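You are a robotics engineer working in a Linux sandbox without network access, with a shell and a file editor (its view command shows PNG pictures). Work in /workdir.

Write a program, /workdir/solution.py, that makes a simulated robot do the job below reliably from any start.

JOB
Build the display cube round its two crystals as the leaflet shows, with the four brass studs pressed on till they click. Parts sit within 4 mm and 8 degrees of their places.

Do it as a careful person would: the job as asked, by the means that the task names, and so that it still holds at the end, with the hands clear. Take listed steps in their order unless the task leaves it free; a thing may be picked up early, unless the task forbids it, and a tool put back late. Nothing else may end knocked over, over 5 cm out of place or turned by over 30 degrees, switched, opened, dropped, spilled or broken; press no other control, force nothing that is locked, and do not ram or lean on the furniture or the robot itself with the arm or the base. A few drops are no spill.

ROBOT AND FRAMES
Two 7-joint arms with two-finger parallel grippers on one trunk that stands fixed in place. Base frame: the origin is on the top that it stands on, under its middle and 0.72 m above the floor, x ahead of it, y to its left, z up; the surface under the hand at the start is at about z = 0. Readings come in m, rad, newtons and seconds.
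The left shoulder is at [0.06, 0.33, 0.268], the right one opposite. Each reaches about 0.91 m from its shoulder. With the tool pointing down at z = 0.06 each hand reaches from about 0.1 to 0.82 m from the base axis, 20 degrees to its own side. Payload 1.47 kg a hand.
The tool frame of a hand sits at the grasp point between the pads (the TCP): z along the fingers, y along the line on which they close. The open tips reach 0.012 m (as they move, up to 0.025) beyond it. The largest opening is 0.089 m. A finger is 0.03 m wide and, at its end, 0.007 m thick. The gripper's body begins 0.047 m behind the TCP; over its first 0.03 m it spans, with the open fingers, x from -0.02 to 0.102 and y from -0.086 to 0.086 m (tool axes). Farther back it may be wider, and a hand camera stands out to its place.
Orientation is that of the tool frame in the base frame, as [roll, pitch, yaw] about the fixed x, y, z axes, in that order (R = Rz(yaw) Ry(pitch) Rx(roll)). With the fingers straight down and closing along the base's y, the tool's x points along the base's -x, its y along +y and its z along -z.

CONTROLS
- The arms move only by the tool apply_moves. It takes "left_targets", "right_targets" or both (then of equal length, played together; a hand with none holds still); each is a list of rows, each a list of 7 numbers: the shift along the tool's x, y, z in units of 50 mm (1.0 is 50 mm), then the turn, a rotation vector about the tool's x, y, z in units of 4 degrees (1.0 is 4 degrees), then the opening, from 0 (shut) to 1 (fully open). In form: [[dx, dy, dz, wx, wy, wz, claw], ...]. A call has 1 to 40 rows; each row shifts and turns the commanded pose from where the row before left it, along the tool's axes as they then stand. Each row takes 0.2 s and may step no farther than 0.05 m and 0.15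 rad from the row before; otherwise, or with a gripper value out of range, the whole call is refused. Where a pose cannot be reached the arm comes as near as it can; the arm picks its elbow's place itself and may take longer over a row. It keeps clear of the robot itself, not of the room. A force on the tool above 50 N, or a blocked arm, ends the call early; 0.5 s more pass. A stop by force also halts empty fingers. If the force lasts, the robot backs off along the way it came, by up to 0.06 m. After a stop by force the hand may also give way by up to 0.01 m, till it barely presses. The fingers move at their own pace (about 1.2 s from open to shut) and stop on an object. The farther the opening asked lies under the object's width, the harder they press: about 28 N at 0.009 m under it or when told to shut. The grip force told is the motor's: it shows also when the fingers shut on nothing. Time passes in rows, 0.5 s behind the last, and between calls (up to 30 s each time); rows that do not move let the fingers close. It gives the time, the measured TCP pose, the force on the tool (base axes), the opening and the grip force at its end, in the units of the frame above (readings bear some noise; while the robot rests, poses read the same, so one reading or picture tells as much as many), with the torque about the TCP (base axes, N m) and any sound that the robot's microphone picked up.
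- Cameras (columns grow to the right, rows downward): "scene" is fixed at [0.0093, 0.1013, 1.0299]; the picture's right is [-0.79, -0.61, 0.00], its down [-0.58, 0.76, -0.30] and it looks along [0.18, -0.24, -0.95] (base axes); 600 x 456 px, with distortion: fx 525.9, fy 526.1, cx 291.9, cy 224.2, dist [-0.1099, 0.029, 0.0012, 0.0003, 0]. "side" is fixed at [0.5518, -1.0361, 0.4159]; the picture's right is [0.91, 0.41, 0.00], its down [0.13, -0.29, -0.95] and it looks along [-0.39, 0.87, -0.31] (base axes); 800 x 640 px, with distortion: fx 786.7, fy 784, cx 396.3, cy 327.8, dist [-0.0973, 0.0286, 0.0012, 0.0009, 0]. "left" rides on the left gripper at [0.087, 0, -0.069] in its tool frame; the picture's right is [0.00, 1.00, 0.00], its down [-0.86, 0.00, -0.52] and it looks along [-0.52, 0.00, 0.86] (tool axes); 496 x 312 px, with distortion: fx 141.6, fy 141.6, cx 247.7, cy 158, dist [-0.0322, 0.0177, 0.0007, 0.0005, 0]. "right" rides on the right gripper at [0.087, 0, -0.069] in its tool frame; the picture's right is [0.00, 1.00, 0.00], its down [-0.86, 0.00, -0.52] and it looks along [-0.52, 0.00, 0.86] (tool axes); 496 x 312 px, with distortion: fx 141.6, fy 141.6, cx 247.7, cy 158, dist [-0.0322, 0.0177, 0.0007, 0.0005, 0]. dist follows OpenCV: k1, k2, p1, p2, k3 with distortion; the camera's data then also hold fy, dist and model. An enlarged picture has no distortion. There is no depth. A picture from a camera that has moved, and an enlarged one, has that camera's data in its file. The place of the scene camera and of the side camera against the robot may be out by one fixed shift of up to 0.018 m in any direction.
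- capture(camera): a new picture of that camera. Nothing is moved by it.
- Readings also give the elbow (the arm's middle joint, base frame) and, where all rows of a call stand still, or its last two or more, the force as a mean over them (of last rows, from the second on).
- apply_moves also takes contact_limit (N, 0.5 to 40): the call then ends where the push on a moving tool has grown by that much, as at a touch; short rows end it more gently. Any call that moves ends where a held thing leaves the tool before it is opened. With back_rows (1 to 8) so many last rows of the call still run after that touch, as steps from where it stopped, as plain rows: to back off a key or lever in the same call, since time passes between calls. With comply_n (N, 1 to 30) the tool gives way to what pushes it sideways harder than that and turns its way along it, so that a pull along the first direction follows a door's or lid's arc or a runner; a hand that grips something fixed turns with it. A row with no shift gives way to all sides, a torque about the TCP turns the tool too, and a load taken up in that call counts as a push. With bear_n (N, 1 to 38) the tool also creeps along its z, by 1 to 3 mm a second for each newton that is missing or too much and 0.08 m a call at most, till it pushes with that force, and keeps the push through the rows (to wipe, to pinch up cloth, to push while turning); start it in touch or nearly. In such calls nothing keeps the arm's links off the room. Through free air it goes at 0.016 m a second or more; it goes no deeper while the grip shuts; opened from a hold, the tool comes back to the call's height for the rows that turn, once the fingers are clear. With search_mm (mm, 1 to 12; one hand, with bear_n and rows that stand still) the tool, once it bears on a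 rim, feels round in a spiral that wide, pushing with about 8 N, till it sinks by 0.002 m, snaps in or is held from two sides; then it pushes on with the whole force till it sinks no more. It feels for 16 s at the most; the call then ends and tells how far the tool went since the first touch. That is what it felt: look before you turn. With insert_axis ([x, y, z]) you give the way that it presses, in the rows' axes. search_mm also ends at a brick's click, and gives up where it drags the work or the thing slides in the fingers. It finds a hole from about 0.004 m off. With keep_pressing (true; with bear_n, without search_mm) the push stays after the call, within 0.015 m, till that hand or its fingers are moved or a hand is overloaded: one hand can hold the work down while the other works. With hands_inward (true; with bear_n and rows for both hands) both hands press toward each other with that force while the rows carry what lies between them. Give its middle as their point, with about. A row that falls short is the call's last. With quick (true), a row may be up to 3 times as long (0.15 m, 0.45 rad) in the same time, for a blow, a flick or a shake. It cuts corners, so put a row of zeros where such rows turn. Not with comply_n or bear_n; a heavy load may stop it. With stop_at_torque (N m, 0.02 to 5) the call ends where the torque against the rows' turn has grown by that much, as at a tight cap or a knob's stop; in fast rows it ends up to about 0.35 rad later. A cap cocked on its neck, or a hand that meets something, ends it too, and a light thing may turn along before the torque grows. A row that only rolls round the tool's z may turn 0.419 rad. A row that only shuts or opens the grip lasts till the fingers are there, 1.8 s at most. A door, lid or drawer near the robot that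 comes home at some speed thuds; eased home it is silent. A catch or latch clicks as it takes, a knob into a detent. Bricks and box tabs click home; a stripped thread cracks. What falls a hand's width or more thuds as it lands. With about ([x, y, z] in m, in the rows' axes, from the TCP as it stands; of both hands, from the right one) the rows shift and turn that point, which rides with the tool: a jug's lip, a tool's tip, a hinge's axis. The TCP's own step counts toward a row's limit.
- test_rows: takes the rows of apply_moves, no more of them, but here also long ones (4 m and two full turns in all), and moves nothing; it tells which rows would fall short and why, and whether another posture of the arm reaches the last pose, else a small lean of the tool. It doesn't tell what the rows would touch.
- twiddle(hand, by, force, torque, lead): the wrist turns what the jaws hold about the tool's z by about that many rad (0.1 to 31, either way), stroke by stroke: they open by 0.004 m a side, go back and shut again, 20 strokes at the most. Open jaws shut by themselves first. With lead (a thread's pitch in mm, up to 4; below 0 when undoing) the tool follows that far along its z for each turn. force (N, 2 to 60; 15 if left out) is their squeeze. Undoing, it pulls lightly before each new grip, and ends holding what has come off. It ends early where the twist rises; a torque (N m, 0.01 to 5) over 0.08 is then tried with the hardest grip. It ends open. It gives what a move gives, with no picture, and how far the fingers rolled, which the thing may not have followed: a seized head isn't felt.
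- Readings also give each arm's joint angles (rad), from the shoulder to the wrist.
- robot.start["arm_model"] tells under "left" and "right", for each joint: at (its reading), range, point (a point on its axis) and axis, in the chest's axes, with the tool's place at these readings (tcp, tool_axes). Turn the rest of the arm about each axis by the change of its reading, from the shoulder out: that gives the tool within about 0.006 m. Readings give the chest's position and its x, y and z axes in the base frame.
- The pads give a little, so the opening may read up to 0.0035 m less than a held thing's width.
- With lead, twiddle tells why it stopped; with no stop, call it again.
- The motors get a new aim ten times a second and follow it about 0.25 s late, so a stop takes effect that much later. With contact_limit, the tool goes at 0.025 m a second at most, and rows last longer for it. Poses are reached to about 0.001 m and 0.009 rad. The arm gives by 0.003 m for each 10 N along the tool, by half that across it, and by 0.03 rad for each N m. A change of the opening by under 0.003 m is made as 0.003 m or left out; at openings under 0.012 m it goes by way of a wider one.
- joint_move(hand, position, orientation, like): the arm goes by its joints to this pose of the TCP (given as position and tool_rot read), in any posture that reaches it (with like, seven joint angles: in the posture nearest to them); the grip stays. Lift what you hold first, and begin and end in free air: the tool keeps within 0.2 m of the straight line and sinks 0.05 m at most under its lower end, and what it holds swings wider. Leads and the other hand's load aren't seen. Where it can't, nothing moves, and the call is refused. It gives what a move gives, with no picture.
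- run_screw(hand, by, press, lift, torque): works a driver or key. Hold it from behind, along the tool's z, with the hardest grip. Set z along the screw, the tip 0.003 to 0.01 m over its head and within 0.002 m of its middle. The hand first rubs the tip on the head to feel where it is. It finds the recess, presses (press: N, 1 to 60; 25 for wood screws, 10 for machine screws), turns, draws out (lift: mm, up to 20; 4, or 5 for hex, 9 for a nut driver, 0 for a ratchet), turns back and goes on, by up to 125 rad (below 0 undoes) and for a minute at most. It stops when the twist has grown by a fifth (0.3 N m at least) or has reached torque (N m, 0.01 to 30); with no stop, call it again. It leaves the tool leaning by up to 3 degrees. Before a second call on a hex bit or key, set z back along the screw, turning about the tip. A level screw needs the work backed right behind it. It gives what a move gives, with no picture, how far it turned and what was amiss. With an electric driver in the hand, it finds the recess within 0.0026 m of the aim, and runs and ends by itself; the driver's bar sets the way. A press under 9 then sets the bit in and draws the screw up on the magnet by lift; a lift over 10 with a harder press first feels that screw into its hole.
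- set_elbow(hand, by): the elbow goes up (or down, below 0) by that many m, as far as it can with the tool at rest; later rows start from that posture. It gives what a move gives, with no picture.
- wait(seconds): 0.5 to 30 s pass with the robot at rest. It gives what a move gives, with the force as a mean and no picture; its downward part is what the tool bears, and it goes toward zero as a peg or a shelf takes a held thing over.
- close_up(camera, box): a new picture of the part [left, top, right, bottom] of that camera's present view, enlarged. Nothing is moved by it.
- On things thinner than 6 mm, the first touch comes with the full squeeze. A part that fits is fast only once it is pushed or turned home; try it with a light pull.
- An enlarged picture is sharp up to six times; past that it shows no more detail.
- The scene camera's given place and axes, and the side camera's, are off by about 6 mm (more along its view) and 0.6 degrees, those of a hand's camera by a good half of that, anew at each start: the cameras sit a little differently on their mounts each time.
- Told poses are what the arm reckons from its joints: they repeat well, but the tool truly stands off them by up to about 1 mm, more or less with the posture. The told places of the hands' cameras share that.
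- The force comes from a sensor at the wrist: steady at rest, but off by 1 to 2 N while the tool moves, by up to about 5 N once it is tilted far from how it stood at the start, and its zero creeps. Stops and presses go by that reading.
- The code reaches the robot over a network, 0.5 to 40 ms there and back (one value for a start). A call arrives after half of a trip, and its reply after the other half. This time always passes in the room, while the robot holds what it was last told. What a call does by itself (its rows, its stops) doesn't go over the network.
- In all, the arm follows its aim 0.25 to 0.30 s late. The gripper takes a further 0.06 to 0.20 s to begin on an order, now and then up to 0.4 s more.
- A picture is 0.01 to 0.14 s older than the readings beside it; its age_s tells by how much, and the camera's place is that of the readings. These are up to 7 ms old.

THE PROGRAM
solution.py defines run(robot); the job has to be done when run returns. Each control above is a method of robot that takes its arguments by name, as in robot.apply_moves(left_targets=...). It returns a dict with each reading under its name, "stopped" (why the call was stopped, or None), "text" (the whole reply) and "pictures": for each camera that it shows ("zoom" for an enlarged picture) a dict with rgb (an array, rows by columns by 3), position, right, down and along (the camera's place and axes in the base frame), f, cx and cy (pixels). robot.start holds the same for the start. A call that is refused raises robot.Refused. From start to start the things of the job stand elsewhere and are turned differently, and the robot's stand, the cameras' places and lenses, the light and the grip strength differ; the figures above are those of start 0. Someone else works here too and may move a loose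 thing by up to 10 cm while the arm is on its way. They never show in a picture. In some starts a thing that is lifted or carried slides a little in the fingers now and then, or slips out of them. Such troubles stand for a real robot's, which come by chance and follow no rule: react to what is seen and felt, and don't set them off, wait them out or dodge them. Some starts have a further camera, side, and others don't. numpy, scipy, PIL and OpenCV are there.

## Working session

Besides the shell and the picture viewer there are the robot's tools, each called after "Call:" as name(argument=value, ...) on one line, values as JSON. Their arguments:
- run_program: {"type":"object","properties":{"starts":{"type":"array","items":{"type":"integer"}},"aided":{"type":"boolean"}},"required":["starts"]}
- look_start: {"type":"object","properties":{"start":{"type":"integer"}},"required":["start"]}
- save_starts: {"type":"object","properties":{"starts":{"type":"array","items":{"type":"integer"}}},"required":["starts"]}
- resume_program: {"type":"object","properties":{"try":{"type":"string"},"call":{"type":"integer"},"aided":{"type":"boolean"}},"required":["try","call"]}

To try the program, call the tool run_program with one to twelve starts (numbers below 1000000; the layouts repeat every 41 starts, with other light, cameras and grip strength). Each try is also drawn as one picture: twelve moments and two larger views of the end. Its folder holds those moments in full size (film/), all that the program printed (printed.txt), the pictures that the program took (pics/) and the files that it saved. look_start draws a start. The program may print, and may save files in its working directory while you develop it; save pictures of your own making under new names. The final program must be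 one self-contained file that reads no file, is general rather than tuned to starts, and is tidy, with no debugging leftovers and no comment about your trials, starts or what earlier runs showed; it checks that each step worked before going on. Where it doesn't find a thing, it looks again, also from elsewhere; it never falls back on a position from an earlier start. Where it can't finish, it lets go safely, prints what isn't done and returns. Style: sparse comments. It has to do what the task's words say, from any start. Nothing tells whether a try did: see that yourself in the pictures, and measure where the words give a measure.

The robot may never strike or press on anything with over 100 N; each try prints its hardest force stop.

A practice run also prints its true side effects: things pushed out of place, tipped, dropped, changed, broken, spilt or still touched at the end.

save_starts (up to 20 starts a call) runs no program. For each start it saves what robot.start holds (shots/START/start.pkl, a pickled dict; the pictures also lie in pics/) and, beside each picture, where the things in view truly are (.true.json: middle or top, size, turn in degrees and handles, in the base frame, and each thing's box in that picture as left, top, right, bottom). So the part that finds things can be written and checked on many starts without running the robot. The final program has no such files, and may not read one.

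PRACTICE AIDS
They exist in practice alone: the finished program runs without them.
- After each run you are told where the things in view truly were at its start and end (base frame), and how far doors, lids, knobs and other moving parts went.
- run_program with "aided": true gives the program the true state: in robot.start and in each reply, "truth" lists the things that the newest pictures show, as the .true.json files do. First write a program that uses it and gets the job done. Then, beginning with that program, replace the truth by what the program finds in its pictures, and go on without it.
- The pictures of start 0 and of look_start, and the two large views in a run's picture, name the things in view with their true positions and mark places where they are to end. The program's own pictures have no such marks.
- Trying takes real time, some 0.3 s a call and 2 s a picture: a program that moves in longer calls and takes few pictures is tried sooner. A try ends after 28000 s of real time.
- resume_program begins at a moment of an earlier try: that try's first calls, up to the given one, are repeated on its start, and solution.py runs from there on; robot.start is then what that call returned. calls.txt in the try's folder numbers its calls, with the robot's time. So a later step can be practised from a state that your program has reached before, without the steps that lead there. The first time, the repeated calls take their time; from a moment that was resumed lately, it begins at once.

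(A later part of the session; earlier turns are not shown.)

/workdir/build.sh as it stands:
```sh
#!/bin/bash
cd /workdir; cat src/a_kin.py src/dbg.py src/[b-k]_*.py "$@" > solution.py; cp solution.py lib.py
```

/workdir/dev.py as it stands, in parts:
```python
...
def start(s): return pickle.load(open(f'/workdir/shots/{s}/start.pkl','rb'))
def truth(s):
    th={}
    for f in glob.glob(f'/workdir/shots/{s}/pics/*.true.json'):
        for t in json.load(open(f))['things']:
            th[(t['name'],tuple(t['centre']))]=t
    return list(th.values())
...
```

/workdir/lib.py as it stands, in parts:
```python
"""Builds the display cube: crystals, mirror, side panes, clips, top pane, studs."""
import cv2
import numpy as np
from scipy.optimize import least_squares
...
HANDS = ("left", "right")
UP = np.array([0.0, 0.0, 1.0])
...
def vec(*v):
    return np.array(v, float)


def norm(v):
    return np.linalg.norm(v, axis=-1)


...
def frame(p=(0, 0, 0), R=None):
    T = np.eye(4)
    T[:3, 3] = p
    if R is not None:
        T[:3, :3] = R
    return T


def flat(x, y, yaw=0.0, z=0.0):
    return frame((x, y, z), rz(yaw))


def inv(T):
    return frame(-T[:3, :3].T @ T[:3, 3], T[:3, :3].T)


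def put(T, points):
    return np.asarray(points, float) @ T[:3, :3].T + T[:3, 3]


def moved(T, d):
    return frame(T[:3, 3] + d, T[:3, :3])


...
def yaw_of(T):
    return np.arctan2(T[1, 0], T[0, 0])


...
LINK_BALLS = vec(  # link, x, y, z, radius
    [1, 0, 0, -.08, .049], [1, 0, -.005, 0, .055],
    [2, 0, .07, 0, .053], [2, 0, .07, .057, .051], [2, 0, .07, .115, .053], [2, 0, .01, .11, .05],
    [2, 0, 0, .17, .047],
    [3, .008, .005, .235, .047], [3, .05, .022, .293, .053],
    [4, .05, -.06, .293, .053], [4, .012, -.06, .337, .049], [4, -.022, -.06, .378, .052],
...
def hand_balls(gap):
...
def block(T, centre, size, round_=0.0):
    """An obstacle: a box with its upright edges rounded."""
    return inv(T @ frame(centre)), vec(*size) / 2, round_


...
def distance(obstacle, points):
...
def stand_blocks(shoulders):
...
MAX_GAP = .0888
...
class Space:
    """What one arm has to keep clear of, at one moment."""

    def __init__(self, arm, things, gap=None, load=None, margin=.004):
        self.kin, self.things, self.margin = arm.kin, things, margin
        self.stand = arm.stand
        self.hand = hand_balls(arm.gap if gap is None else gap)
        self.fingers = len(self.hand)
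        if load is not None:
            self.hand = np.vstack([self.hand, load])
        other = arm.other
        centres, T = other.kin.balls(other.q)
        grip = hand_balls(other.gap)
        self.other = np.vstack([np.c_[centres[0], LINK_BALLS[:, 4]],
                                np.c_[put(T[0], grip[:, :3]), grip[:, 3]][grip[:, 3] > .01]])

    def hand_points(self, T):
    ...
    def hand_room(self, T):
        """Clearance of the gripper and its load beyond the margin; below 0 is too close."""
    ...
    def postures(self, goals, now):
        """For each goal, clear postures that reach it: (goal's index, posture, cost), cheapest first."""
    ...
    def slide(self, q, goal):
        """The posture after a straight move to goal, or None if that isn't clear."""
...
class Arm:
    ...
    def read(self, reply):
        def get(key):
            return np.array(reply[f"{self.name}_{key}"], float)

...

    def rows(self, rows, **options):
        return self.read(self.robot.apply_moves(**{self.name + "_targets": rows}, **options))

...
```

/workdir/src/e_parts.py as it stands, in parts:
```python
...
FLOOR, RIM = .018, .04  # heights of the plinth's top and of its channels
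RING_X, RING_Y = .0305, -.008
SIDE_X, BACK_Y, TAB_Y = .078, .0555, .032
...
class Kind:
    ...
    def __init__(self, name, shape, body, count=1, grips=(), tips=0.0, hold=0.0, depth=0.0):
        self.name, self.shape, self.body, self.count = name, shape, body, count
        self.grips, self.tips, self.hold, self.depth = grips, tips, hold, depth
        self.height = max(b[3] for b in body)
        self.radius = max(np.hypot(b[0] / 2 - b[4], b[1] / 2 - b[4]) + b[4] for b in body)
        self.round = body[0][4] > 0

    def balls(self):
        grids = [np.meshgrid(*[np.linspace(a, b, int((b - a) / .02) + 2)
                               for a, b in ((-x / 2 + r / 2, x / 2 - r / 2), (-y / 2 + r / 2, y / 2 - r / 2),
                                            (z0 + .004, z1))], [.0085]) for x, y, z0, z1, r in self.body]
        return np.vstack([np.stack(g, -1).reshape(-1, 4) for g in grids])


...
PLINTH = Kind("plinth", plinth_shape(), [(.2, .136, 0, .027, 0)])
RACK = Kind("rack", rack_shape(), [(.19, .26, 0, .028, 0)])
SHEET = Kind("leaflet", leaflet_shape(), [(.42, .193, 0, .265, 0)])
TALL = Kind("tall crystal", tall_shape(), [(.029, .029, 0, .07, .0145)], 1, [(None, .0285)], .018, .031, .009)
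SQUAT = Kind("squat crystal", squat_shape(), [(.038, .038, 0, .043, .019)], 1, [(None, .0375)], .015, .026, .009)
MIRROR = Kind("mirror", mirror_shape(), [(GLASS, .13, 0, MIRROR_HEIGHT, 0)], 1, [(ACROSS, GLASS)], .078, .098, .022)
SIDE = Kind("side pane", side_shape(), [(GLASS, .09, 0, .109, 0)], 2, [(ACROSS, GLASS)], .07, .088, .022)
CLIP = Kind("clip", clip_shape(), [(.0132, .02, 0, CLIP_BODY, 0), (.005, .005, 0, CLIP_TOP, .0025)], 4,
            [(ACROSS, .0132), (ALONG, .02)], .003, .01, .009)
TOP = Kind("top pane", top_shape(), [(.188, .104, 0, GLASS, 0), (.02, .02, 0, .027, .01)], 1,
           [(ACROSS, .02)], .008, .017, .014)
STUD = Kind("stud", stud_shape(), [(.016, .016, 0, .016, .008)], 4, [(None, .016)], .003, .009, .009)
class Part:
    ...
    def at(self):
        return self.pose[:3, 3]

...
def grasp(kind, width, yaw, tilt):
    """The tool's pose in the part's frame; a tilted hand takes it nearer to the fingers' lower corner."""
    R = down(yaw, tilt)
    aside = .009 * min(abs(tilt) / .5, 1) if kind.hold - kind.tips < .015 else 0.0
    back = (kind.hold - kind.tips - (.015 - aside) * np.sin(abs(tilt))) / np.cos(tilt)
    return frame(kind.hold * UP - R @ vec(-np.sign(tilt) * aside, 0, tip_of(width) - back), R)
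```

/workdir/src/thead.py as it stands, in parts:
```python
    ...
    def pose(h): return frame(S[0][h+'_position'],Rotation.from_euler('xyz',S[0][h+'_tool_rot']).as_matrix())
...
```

View /tmp/m.png

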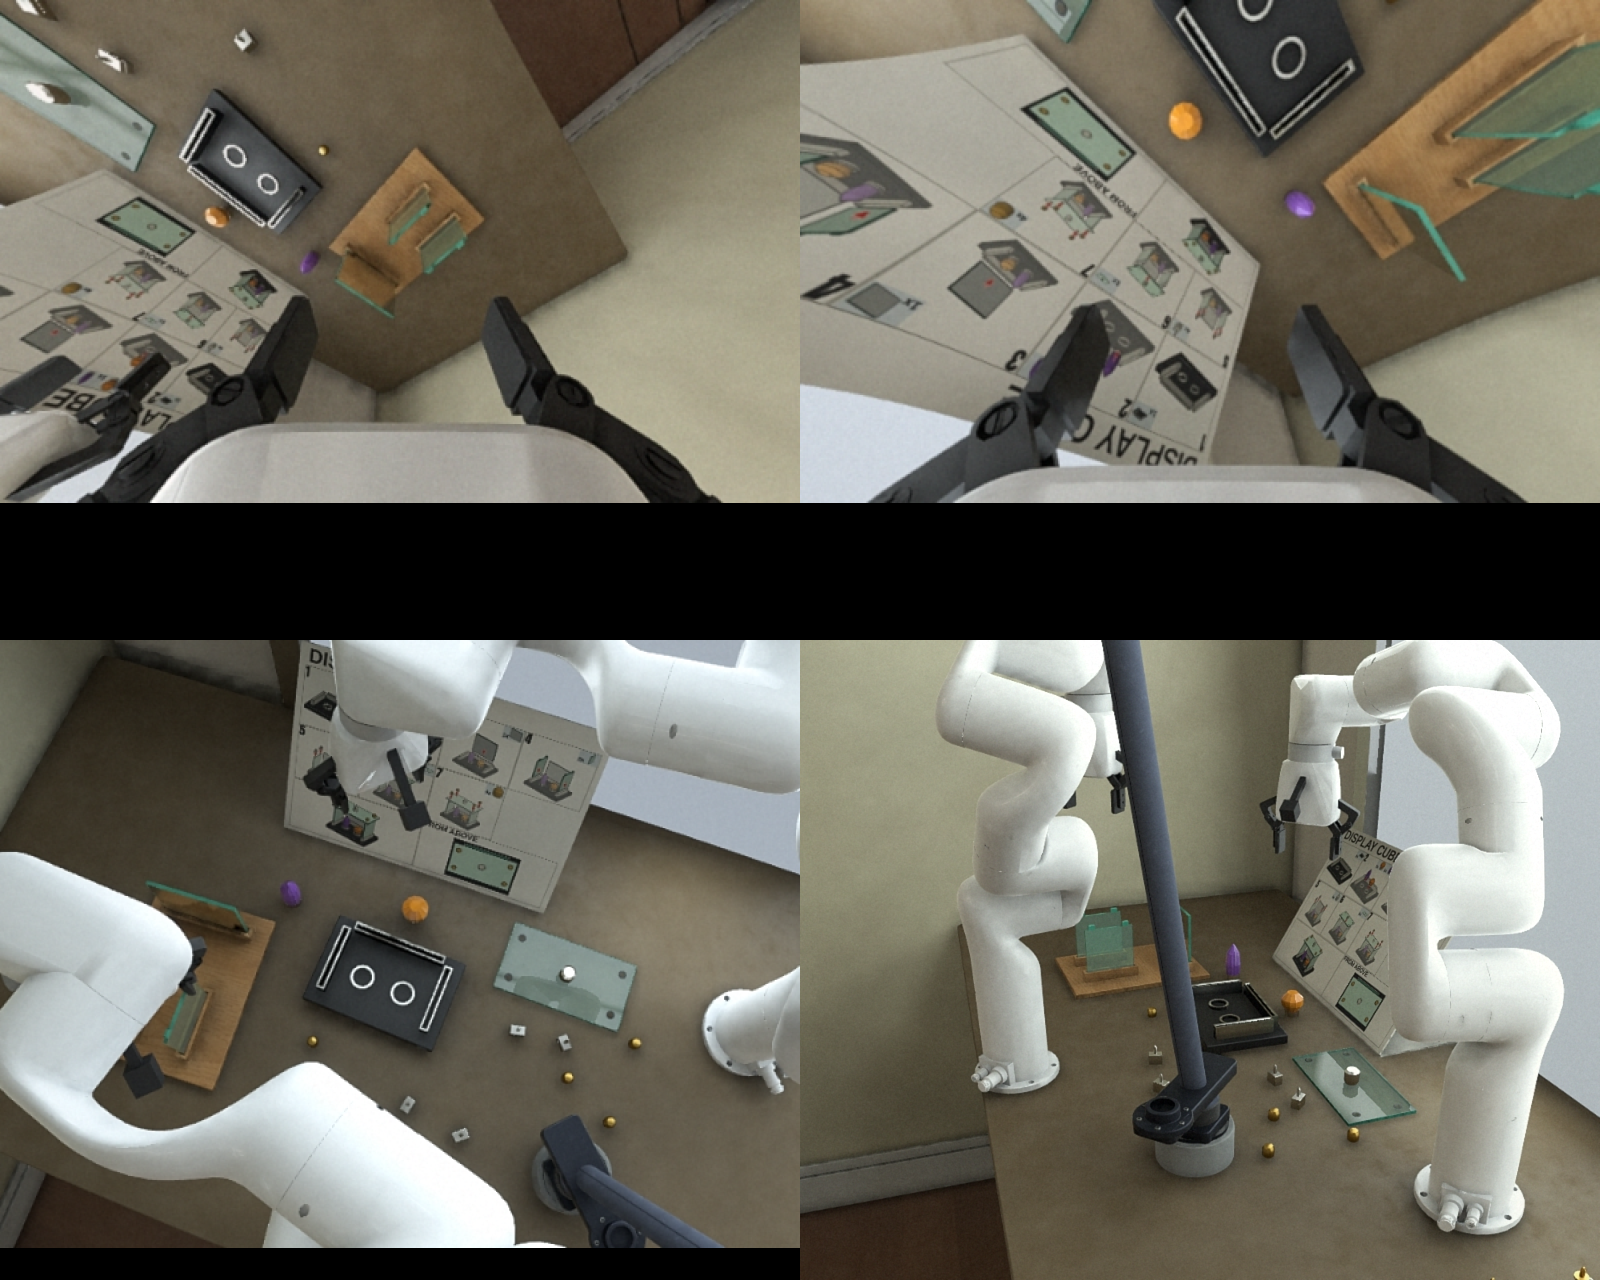

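```bash
cd /workdir && cat > src/f_world.py <<'E'


# ---------------------------------------------------------------- the work place

Way = namedtuple("Way", "cost arm grip width yaw tilt posture")
SPREAD = .016  # how much wider than a part the fingers open


class Bench:
    """The robot, the things round it, and the ways to reach them."""

    def __init__(self, robot):
        self.robot = robot
        self.arms = left, right = [Arm(robot, name) for name in HANDS]
        left.other, right.other = right, left
        left.stand = right.stand = self.stand = stand_blocks([arm.kin.shoulder for arm in self.arms])
        self.parts = []
        self.rng = np.random.default_rng(0)

    def every(self, kind):
        return [p for p in self.parts if p.kind is kind]

    def the(self, kind):
        return next(iter(self.every(kind)), None)

    def walls(self):
        """Bounds the work place, which lies before the leaflet: what is behind and beside it is kept clear of."""
        blocks = [block(frame(), (-1.35, 0, 0), (2, 6, 4))]
        if self.the(SHEET) is None:
            return blocks + [block(frame(), (1.6, 0, 0), (2, 6, 4)), block(frame(), (0, 1.47, 0), (6, 2, 4))]
        T = self.the(SHEET).pose
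        left = min(-.6, put(inv(T), self.arms[0].kin.shoulder)[0] - .14)
        return blocks + [block(T, (0, 1.1, 0), (6, 2, 4)), block(T, (left - 1, 0, 0), (2, 6, 4)),
                         block(T, (1.66, 0, 0), (2, 3, .32)), block(T, (1.55, 0, 0), (2, .26, .62))]

    def obstacles(self, without=None, above=0.0):
        blocks = [b for p in self.parts if p is not without for b in p.blocks()] + self.walls()
        return [b for b in blocks if inv(b[0])[2, 3] + np.abs(b[0][:3, 2]) @ b[1] > above]

    def resting(self, arm):
        """A folded posture, turned as far out of the other arm's way as the room allows."""
        q = np.tile(vec(0, -.5, 0, 1.9, 0, 1.74, 0), (9, 1))
        q[:, 0] = np.linspace(-1.2, .4, 9)
        space = Space(arm, self.obstacles(), MAX_GAP, alone=True)
        return q[np.argmax(np.minimum(space.room(q), .012))]

    def way(self, arm, part, pose, width, yaws, tilt):
        """The best way for this hand to come straight down on the part standing at pose, or None."""
        kind = part.kind
        space = Space(arm, self.obstacles(part, pose[2, 3] + kind.tips - .001), width + SPREAD,
                      other=self.resting(arm.other))
        grips = np.array([grasp(kind, width, yaw, tilt) for yaw in yaws])
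        free = np.flatnonzero(space.hand_room(pose @ grips) > 0)
        if not len(free) or norm(pose[:2, 3] - arm.kin.shoulder[:2]) > .9:
            return None
        for i, q, cost in space.postures(pose @ grips[free], arm.q)[:8]:
            above = space.slide(q, moved(pose @ grips[free[i]], kind.lift * UP))
            if above is not None:
                return Way(cost, arm, grips[free[i]], width, yaws[free[i]], tilt, above)
        return None

    @staticmethod
    def yaws(yaw):
        return np.arange(12) * np.pi / 6 if yaw is None else [yaw, yaw + np.pi]

    def carry_plan(self, part, target, arms, tilts, any_turn=False):
        """The best way to pick the part such that the same grip can also set it down at target."""
        best, price = None, np.inf
        for tilt in tilts:
            for arm in arms:
                for rank, (yaw, width) in enumerate(part.kind.grips):
                    extra = 2 * abs(tilt) + .6 * rank + .4
                    pick = extra < price and self.way(arm, part, part.pose, width, self.yaws(yaw), tilt)
                    if not pick or pick.cost + extra > price:
                        continue
                    place = self.way(arm, part, target, width, self.yaws(None if any_turn else yaw), tilt)
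                    if place and pick.cost + place.cost + extra - .4 < price:
                        best, price = pick, pick.cost + place.cost + extra - .4
        return best

    def free_spots(self, part):
        """Open places on the table, the roomiest near the plinth first."""
        x, y = np.meshgrid(np.arange(-.42, .48, .02), np.arange(-.5, -.14, .02))
        spots = put(self.the(SHEET).pose, np.c_[x.ravel(), y.ravel(), np.full(x.size, .004)])
        room = np.min([distance(b, spots) for b in self.obstacles(part) + self.stand], 0) - part.kind.radius
        folded = np.min([norm(spots[:, :2] - at) for at in ([0, 0], *[a.kin.shoulder[:2] for a in self.arms])], 0)
        worth = np.minimum(room, .06) + .3 * np.minimum(folded, .22) - .05 * norm(spots - self.the(PLINTH).at)
        chosen = []
        for k in np.argsort(-worth):
            if room[k] > .02 and all(norm(spots[k] - c) > .05 for c in chosen):
                chosen.append(spots[k])
        return [flat(*c[:2]) for c in chosen[:10]]

    def relay_plan(self, part, target, builders):
        """For a part that no one grip can bring to its place: a way to pick it, and a spot to take it from anew."""
        for spot in self.free_spots(part):
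            there = Part(part.kind, spot)
            self.parts[self.parts.index(part)] = there
            onward = self.carry_plan(there, target, builders, part.kind.tilts)
            self.parts[self.parts.index(there)] = part
            pick = onward and self.carry_plan(part, spot, self.arms, (0, .3, .6, -.3, .9), any_turn=True)
            if pick:
                return pick, spot
        return None, None
E
python3 - <<'E'
import re
p='/workdir/src/b_plan.py'; s=open(p).read()
s=s.replace("def __init__(self, arm, things, gap=None, load=None, margin=.004):","def __init__(self, arm, things, gap=None, load=None, margin=.004, other=None, alone=False):")
s=s.replace("""        other = arm.other
        centres, T = other.kin.balls(other.q)
        grip = hand_balls(other.gap)
        self.other = np.vstack([np.c_[centres[0], LINK_BALLS[:, 4]],
                                np.c_[put(T[0], grip[:, :3]), grip[:, 3]][grip[:, 3] > .01]])
""","""        self.other = vec([0, 0, 9, 0]) if alone else arm.other.body(other)
""")
open(p,'w').write(s)
p='/workdir/src/c_arm.py'; s=open(p).read()
s=s.replace("""    def rows(self""","""    def body(self, q=None):
        \"\"\"The arm and its gripper as balls: x, y, z, radius.\"\"\"
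        centres, T = self.kin.balls(self.q if q is None else q)
        grip = hand_balls(self.gap)
        return np.vstack([np.c_[centres[0], LINK_BALLS[:, 4]],
                          np.c_[put(T[0], grip[:, :3]), grip[:, 3]][grip[:, 3] > .008]])

    def rows(self""")
open(p,'w').write(s)
p='/workdir/src/a_kin.py'; s=open(p).read()
s=s.replace("import cv2\n","from collections import namedtuple\n\nimport cv2\n")
open(p,'w').write(s)
p='/workdir/src/e_parts.py'; s=open(p).read()
s=s.replace("""        self.round = body[0][4] > 0
""","""        self.round = body[0][4] > 0
        self.lift = max(self.height + .015, .065)
        self.tilts = (0, .25, -.25, .5) if self.height > .1 else (0, .2)
""")
open(p,'w').write(s)
E
cat > off.py <<'E'
import time,sys
from dev import *
import lib
from lib import *
class R: pass
NAMES={'cube plinth':PLINTH,'tall crystal':TALL,'squat crystal':SQUAT,'mirror pane':MIRROR,'side pane':SIDE,'chrome clip':CLIP,'top pane':TOP,'brass stud':STUD,'display cube leaflet':SHEET,'pane holder':RACK}
def true_parts(th):
    P=[]
    for t in th:
        k=NAMES.get(t['name'])
        if k is None or any(p.kind is k and norm(p.at[:2]-t['centre'][:2])<.005 for p in P): continue
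        P.append(Part(k,flat(*t['centre'][:2],np.radians(t['yaw'])+(np.pi/2 if k is MIRROR else 0),t['foot_top_z'][0])))
    g=lambda k:[p for p in P if p.kind is k]
    if not g(RACK):
        m=g(MIRROR)[0]; d=m.pose[:3,0]*np.sign(m.pose[:3,0]@(m.at-g(SIDE)[0].at)); c=m.at-.1*d
        P.append(Part(RACK,flat(c[0],c[1],yaw_of(m.pose)+np.pi/2)))
    return P
def bench(s,cls=None):
    r=R(); r.start=start(s); b=(cls or Bench)(r); b.parts=true_parts(truth(s))
    if not b.the(SHEET): b.parts.append(Part(SHEET,flat(.596,round((b.the(RACK).at[1]*.5+b.the(TOP).at[1]*.5)-.02,1),-np.pi/2)))
    return b
def places(b):
    P=b.the(PLINTH).pose
    o=[(TALL,flat(-RING_X,RING_Y,0,FLOOR)),(SQUAT,flat(RING_X,RING_Y,0,FLOOR)),(MIRROR,flat(0,BACK_Y,np.pi/2,FLOOR))]+[(SIDE,flat(x,0,0,FLOOR)) for x in(-SIDE_X,SIDE_X)]
    o+=[(CLIP,flat(x,y,0,.118)) for x in(-SIDE_X,SIDE_X) for y in(-TAB_Y,TAB_Y)]+[(TOP,flat(0,0,0,.134))]+[(STUD,flat(x,y,0,.139)) for x in(-SIDE_X,SIDE_X) for y in(-TAB_Y,TAB_Y)]
    return [(k,P@T) for k,T in o]
if __name__=='__main__':
  for s in map(int,sys.argv[1:]):
    b=bench(s); t0=time.time(); out=[]
    for a in b.arms: a.q=b.resting(a)
    for k,T in places(b):
        p=[p for p in b.every(k) if not p.placed][0]
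        w=b.carry_plan(p,T,b.arms,k.tilts); tag=''
        if not w and k.height<.1: w,spot=b.relay_plan(p,T,b.arms); tag='*'
        out.append(f"{k.name[:2]}:{tag}{w.arm.name[0].upper()}{w.tilt if w.tilt else ''}" if w else f"{k.name[:2]}:FAIL{p.at[:2].round(3)}")
        p.pose,p.placed=T,True
    print(s,' '.join(out),'%.0fs'%(time.time()-t0),[round(a.q[0],1) for a in b.arms],flush=True)
E
./build.sh; export OMP_NUM_THREADS=1 OPENBLAS_NUM_THREADS=1; (python3 off.py $(seq 0 19) > /tmp/o1 2>&1 & python3 off.py $(seq 20 39) > /tmp/o2 2>&1; wait); cat /tmp/o1 /tmp/o2
```

```text
0 ta:R0.2 sq:L mi:L si:R si:R cl:*L0.3 cl:*R0.9 cl:R cl:*R-0.3 to:R st:R0.2 st:L0.2 st:*R0.6 st:*R0.6 4s [np.float64(0.0), np.float64(-1.2)]
1 ta:L sq:*L0.6 mi:L si:L-0.25 si:L-0.25 cl:R cl:R cl:L0.2 cl:*L-0.3 to:L st:L st:*L-0.3 st:*L-0.3 st:FAIL[0.072 0.018] 6s [np.float64(-0.6), np.float64(-1.2)]
2 ta:L sq:L mi:L si:R si:R cl:*L-0.3 cl:L cl:L cl:R to:R st:*L-0.3 st:*L-0.3 st:L0.2 st:L0.2 3s [np.float64(-0.2), np.float64(-1.2)]
3 ta:R sq:L mi:L si:L-0.25 si:L cl:L0.2 cl:L cl:L cl:L to:L st:*L0.6 st:L st:R st:FAIL[0.05  0.059] 6s [np.float64(-1.2), np.float64(-1.2)]
4 ta:R0.2 sq:L0.2 mi:L si:L-0.25 si:L-0.25 cl:*L0.9 cl:L cl:R cl:R to:L st:L st:L st:R st:*R0.6 4s [np.float64(-1.2), np.float64(-1.2)]
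5 ta:R0.2 sq:L mi:L si:L-0.25 si:L cl:*L-0.3 cl:FAIL[0.424 0.222] cl:*L-0.3 cl:*L0.3 to:L st:L st:R st:L st:*L0.9 6s [np.float64(-1.2), np.float64(-1.2)]
6 ta:L0.2 sq:L mi:L si:R si:R cl:L cl:R cl:R cl:R0.2 to:R st:*L0.6 st:L0.2 st:L0.2 st:*R0.6 3s [np.float64(0.0), np.float64(-1.2)]
7 ta:R sq:L mi:L si:L-0.25 si:L-0.25 cl:L cl:L cl:L cl:L to:L st:*L-0.3 st:*R-0.3 st:*R0.6 st:L 3s [np.float64(-0.8), np.float64(-1.2)]
8 ta:L sq:R mi:L si:R si:L cl:*R-0.3 cl:*L0.6 cl:L0.2 cl:*L-0.3 to:R st:*R0.6 st:*L-0.3 st:R0.2 st:L 4s [np.float64(-0.2), np.float64(-1.2)]
9 ta:L sq:L mi:L si:R si:R-0.25 cl:*L cl:L cl:*L0.6 cl:L0.2 to:L st:L st:*L0.6 st:*L-0.3 st:L 3s [np.float64(-0.4), np.float64(-1.2)]
10 ta:L sq:L mi:L si:R si:R cl:R cl:*L-0.3 cl:*R0.6 cl:L to:L st:FAIL[ 0.068 -0.035] st:L st:*L0.6 st:R 6s [np.float64(-0.6), np.float64(-1.2)]
11 ta:R sq:L0.2 mi:L si:L si:L cl:R cl:*R0.3 cl:R cl:R to:L st:R0.2 st:*R0.6 st:R st:*L0.6 4s [np.float64(-1.2), np.float64(-1.2)]
12 ta:*L0.6 sq:L mi:L si:L0.5 si:R-0.25 cl:*L cl:*R0.9 cl:L cl:R to:L st:L0.2 st:R st:R st:FAIL[ 0.403 -0.025] 5s [np.float64(-0.4), np.float64(-1.2)]
13 ta:R sq:R mi:L si:L si:L cl:L cl:L cl:R cl:R to:L st:L0.2 st:R st:L0.2 st:*L0.9 2s [np.float64(-1.2), np.float64(0.2)]
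14 ta:R sq:L mi:L si:L-0.25 si:R cl:*L-0.3 cl:L cl:R0.2 cl:L to:R st:L st:*R-0.3 st:L0.2 st:L 3s [np.float64(-0.6), np.float64(-1.2)]
15 ta:L sq:L mi:L si:L si:L cl:*L0.3 cl:*L0.6 cl:*L-0.3 cl:L to:L st:*L0.6 st:*R-0.3 st:R st:L 4s [np.float64(-1.2), np.float64(-1.2)]
16 ta:R sq:R0.2 mi:L si:L-0.25 si:L-0.25 cl:R cl:L cl:L cl:L to:L st:L st:*L0.9 st:R0.2 st:R0.2 3s [np.float64(-0.8), np.float64(-1.2)]
17 ta:L sq:L mi:L si:R-0.25 si:R cl:L cl:L cl:L cl:*L-0.3 to:R st:R st:L st:FAIL[ 0.088 -0.26 ] st:L 5s [np.float64(-0.6), np.float64(-1.2)]
18 ta:L0.2 sq:L mi:L si:L si:L cl:*L-0.3 cl:*L0.6 cl:L cl:L to:L st:*L0.6 st:*L0.6 st:L st:R0.2 4s [np.float64(-1.2), np.float64(-1.2)]
19 ta:L sq:L mi:L si:R-0.25 si:R-0.25 cl:FAIL[ 0.123 -0.221] cl:L cl:*L0.3 cl:L0.2 to:L st:R st:L st:L0.2 st:L 7s [np.float64(-0.6), np.float64(-1.2)]
20 ta:L sq:L mi:L si:R-0.25 si:R cl:*R0.6 cl:R0.2 cl:*R0.6 cl:R to:L st:*R0.6 st:*R0.6 st:L st:R 4s [np.float64(-0.2), np.float64(-1.2)]
21 ta:L sq:L mi:L si:R-0.25 si:L cl:R0.2 cl:L cl:R0.2 cl:R to:R st:L0.2 st:*R0.6 st:R st:*R0.9 3s [np.float64(-0.2), np.float64(-1.2)]
22 ta:L sq:L mi:L si:R si:R cl:L cl:L cl:L0.2 cl:*R0.6 to:R st:R st:L st:L0.2 st:L 3s [np.float64(-0.6), np.float64(-1.2)]
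23 ta:*R0.6 sq:L mi:L si:L-0.25 si:L cl:R cl:*L0.3 cl:FAIL[0.144 0.028] cl:L to:L st:*L-0.3 st:L0.2 st:L st:*R0.6 7s [np.float64(-1.0), np.float64(-1.2)]
24 ta:R sq:R0.2 mi:L-0.25 si:L-0.25 si:L-0.25 cl:R cl:R cl:L cl:FAIL[0.114 0.119] to:L st:L st:R st:R st:FAIL[ 0.524 -0.032] 9s [np.float64(-1.2), np.float64(-1.2)]
25 ta:L sq:*R0.6 mi:L si:R si:R cl:FAIL[ 0.079 -0.013] cl:*R-0.3 cl:L cl:*R0.9 to:L st:L st:L0.2 st:*L-0.3 st:L 7s [np.float64(-0.6), np.float64(-1.2)]
26 ta:R sq:R mi:L si:L-0.25 si:L-0.25 cl:*L0.6 cl:L cl:L cl:R to:R st:*L-0.3 st:*L-0.3 st:R st:R 4s [np.float64(-1.2), np.float64(-1.2)]
27 ta:L sq:L mi:L si:R si:L cl:L cl:R0.2 cl:*R0.6 cl:L0.2 to:R st:*R-0.3 st:L st:*R0.6 st:L0.2 3s [np.float64(0.0), np.float64(-1.2)]
28 ta:R sq:L mi:L si:L-0.25 si:L cl:R cl:L cl:L cl:*L-0.3 to:L st:R st:*L-0.3 st:L st:L 3s [np.float64(-0.8), np.float64(-1.2)]
29 ta:L sq:L mi:L si:L-0.25 si:R-0.25 cl:R cl:*L-0.3 cl:L0.2 cl:L to:R st:L st:FAIL[ 0.084 -0.011] st:L st:L 8s [np.float64(-0.6), np.float64(-1.2)]
30 ta:*L0.6 sq:L mi:L si:L si:L cl:*R-0.3 cl:*R0.6 cl:*L-0.3 cl:*L-0.3 to:*R0.9 st:L st:L st:L st:L 5s [np.float64(-0.6), np.float64(-1.2)]
31 ta:R sq:L mi:L si:L-0.25 si:L-0.25 cl:L cl:L cl:*R0.6 cl:*L-0.3 to:L st:L st:L st:L st:L0.2 3s [np.float64(-0.8), np.float64(-1.2)]
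32 ta:*L0.6 sq:L mi:L si:L-0.25 si:L cl:*R0.9 cl:*L-0.3 cl:R cl:R to:L st:L st:L st:R st:L 5s [np.float64(-1.2), np.float64(-1.2)]
33 ta:R0.2 sq:R mi:L si:L-0.25 si:L-0.25 cl:L cl:L cl:R cl:*R0.6 to:L st:L st:FAIL[ 0.086 -0.018] st:R st:L 8s [np.float64(-0.8), np.float64(-1.2)]
34 ta:L sq:L mi:L si:R si:R cl:*L0.9 cl:*L0.9 cl:*L-0.3 cl:FAIL[ 0.096 -0.016] to:L st:R0.2 st:L st:L0.2 st:*L-0.3 9s [np.float64(-0.6), np.float64(-1.2)]
35 ta:L sq:L mi:L si:R si:R cl:*R-0.3 cl:*R-0.3 cl:*R0.9 cl:*L-0.3 to:L st:L0.2 st:L st:L st:L 4s [np.float64(-0.2), np.float64(-1.2)]
36 ta:R sq:R mi:L si:L-0.25 si:L-0.25 cl:R cl:R cl:*R0.6 cl:L to:L st:R st:L st:*L0.9 st:L 3s [np.float64(-1.2), np.float64(-1.2)]
37 ta:L sq:L mi:L si:R si:R-0.25 cl:L0.2 cl:*L0.3 cl:*L cl:R to:R st:L st:*L-0.3 st:R0.2 st:L 3s [np.float64(-0.4), np.float64(-1.2)]
38 ta:R sq:L mi:L si:L-0.25 si:L-0.25 cl:R0.2 cl:*L0.9 cl:*L-0.3 cl:*R0.9 to:L st:L st:R st:*L-0.3 st:L 3s [np.float64(-0.8), np.float64(-1.2)]
39 ta:R sq:R mi:L si:L-0.25 si:L-0.25 cl:L cl:R cl:FAIL[0.064 0.081] cl:L to:L st:L st:L st:L0.2 st:L 5s [np.float64(-0.8), np.float64(-1.2)]
```

```bash
cd /workdir && cat > why.py <<'E'
from off import *
def why(s,xy,tilts=(0,.3,.6,.9,1.2)):
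    b=bench(s)
    for a in b.arms: a.q=b.resting(a)
    p=min(b.parts,key=lambda p:norm(p.at[:2]-xy)); k=p.kind
    print('start',s,k.name,p.at, 'near:',[(o.kind.name,round(float(min(distance(x,p.at+[0,0,.005]) for x in o.blocks())),3)) for o in b.parts if o is not p and min(distance(x,p.at+[0,0,.005]) for x in o.blocks())<.07])
    for tilt in tilts:
      row=[]
      for a in b.arms:
        sp=Space(a,b.obstacles(p),k.grips[0][1]+SPREAD,other=b.resting(a.other))
        G=p.pose@np.array([grasp(k,k.grips[0][1],y,tilt) for y in np.arange(24)*np.pi/12])
        hr=sp.hand_room(G); f=hr>0
        P=sp.postures(G[f],a.q) if f.any() else []
        sl=sum(sp.slide(q,moved(G[f][i],k.lift*UP)) is not None for i,q,c in P[:8])
        row.append(f"{a.name} hand {f.sum()} (max {hr.max():.3f}) post {len(P)} slide {sl}")
      print('  ',tilt,row)
if __name__=='__main__':
  for s,xy in [(5,(.424,.222)),(19,(.123,-.221)),(23,(.144,.028)),(24,(.114,.119)),(24,(.524,-.032)),(12,(.403,-.025)),(17,(.088,-.26)),(10,(.068,-.035)),(3,(.05,.059)),(39,(.064,.081))]: why(s,xy)
E
python3 why.py
```

```text
start 5 clip [0.424 0.222 0.   ] near: [('plinth', 0.044), ('squat crystal', 0.038), ('leaflet', 0.051)]
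   0 ['left hand 20 (max 0.009) post 109 slide 8', 'right hand 20 (max 0.009) post 112 slide 8']
   0.3 ['left hand 24 (max 0.008) post 113 slide 8', 'right hand 24 (max 0.008) post 92 slide 8']
   0.6 ['left hand 15 (max 0.006) post 62 slide 8', 'right hand 15 (max 0.006) post 35 slide 8']
   0.9 ['left hand 1 (max 0.002) post 4 slide 4', 'right hand 1 (max 0.002) post 1 slide 1']
   1.2 ['left hand 0 (max -0.016) post 0 slide 0', 'right hand 0 (max -0.016) post 0 slide 0']
start 19 clip [ 0.123 -0.221  0.   ] near: [('clip', 0.056)]
   0 ['left hand 19 (max 0.018) post 0 slide 0', 'right hand 19 (max 0.018) post 0 slide 0']
   0.3 ['left hand 11 (max 0.024) post 12 slide 0', 'right hand 11 (max 0.024) post 0 slide 0']
   0.6 ['left hand 13 (max 0.023) post 40 slide 6', 'right hand 13 (max 0.023) post 37 slide 8']
   0.9 ['left hand 11 (max 0.025) post 22 slide 8', 'right hand 11 (max 0.025) post 32 slide 7']
   1.2 ['left hand 0 (max -0.008) post 0 slide 0', 'right hand 0 (max -0.008) post 0 slide 0']
start 23 clip [0.144 0.028 0.   ] near: [('plinth', 0.07), ('stud', 0.036)]
   0 ['left hand 8 (max 0.012) post 44 slide 8', 'right hand 8 (max 0.012) post 29 slide 8']
   0.3 ['left hand 7 (max 0.015) post 22 slide 8', 'right hand 7 (max 0.015) post 30 slide 8']
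   0.6 ['left hand 13 (max 0.020) post 45 slide 8', 'right hand 13 (max 0.020) post 46 slide 8']
   0.9 ['left hand 8 (max 0.009) post 16 slide 8', 'right hand 8 (max 0.009) post 15 slide 6']
   1.2 ['left hand 0 (max -0.008) post 0 slide 0', 'right hand 0 (max -0.008) post 0 slide 0']
start 24 clip [0.114 0.119 0.   ] near: [('plinth', 0.033)]
   0 ['left hand 12 (max 0.012) post 0 slide 0', 'right hand 12 (max 0.012) post 46 slide 0']
   0.3 ['left hand 12 (max 0.013) post 24 slide 8', 'right hand 12 (max 0.013) post 39 slide 8']
   0.6 ['left hand 9 (max 0.009) post 19 slide 8', 'right hand 9 (max 0.009) post 20 slide 7']
   0.9 ['left hand 5 (max 0.011) post 2 slide 2', 'right hand 5 (max 0.011) post 5 slide 5']
   1.2 ['left hand 0 (max -0.008) post 0 slide 0', 'right hand 0 (max -0.008) post 0 slide 0']
start 24 stud [ 0.524 -0.032  0.   ] near: [('leaflet', 0.017)]
   0 ['left hand 0 (max -0.014) post 0 slide 0', 'right hand 0 (max -0.014) post 0 slide 0']
   0.3 ['left hand 0 (max -0.007) post 0 slide 0', 'right hand 0 (max -0.007) post 0 slide 0']
   0.6 ['left hand 0 (max -0.008) post 0 slide 0', 'right hand 0 (max -0.008) post 0 slide 0']
   0.9 ['left hand 0 (max -0.002) post 0 slide 0', 'right hand 0 (max -0.002) post 0 slide 0']
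   1.2 ['left hand 0 (max -0.008) post 0 slide 0', 'right hand 0 (max -0.008) post 0 slide 0']
start 12 stud [ 0.403 -0.025  0.   ] near: [('plinth', 0.049), ('clip', 0.033), ('leaflet', 0.02)]
   0 ['left hand 0 (max -0.000) post 0 slide 0', 'right hand 0 (max -0.000) post 0 slide 0']
   0.3 ['left hand 2 (max 0.001) post 10 slide 8', 'right hand 2 (max 0.001) post 8 slide 8']
   0.6 ['left hand 6 (max 0.002) post 27 slide 8', 'right hand 6 (max 0.002) post 24 slide 8']
   0.9 ['left hand 0 (max -0.000) post 0 slide 0', 'right hand 0 (max -0.000) post 0 slide 0']
   1.2 ['left hand 0 (max -0.017) post 0 slide 0', 'right hand 0 (max -0.017) post 0 slide 0']
start 17 stud [ 0.088 -0.26   0.   ] near: []
   0 ['left hand 0 (max -0.030) post 0 slide 0', 'right hand 0 (max -0.030) post 0 slide 0']
   0.3 ['left hand 0 (max -0.017) post 0 slide 0', 'right hand 0 (max -0.017) post 0 slide 0']
   0.6 ['left hand 0 (max -0.011) post 0 slide 0', 'right hand 0 (max -0.011) post 0 slide 0']
   0.9 ['left hand 1 (max 0.001) post 0 slide 0', 'right hand 1 (max 0.001) post 6 slide 1']
   1.2 ['left hand 0 (max -0.008) post 0 slide 0', 'right hand 0 (max -0.008) post 0 slide 0']
start 10 stud [ 0.068 -0.035  0.   ] near: []
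   0 ['left hand 0 (max -0.027) post 0 slide 0', 'right hand 0 (max -0.027) post 0 slide 0']
   0.3 ['left hand 0 (max -0.010) post 0 slide 0', 'right hand 0 (max -0.010) post 0 slide 0']
   0.6 ['left hand 1 (max 0.002) post 4 slide 0', 'right hand 1 (max 0.002) post 5 slide 0']
   0.9 ['left hand 3 (max 0.007) post 10 slide 0', 'right hand 3 (max 0.007) post 12 slide 0']
   1.2 ['left hand 0 (max -0.008) post 0 slide 0', 'right hand 0 (max -0.008) post 0 slide 0']
start 3 stud [0.05  0.059 0.   ] near: []
   0 ['left hand 0 (max -0.016) post 0 slide 0', 'right hand 0 (max -0.016) post 0 slide 0']
   0.3 ['left hand 0 (max -0.010) post 0 slide 0', 'right hand 0 (max -0.010) post 0 slide 0']
   0.6 ['left hand 2 (max 0.005) post 6 slide 0', 'right hand 2 (max 0.005) post 6 slide 0']
   0.9 ['left hand 5 (max 0.010) post 6 slide 0', 'right hand 5 (max 0.010) post 12 slide 0']
   1.2 ['left hand 0 (max -0.008) post 0 slide 0', 'right hand 0 (max -0.008) post 0 slide 0']
start 39 clip [0.064 0.081 0.   ] near: []
   0 ['left hand 0 (max -0.005) post 0 slide 0', 'right hand 0 (max -0.005) post 0 slide 0']
   0.3 ['left hand 2 (max 0.001) post 4 slide 1', 'right hand 2 (max 0.001) post 8 slide 3']
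   0.6 ['left hand 10 (max 0.020) post 14 slide 4', 'right hand 10 (max 0.020) post 12 slide 7']
   0.9 ['left hand 6 (max 0.020) post 1 slide 1', 'right hand 6 (max 0.020) post 2 slide 2']
   1.2 ['left hand 0 (max -0.008) post 0 slide 0', 'right hand 0 (max -0.008) post 0 slide 0']
```

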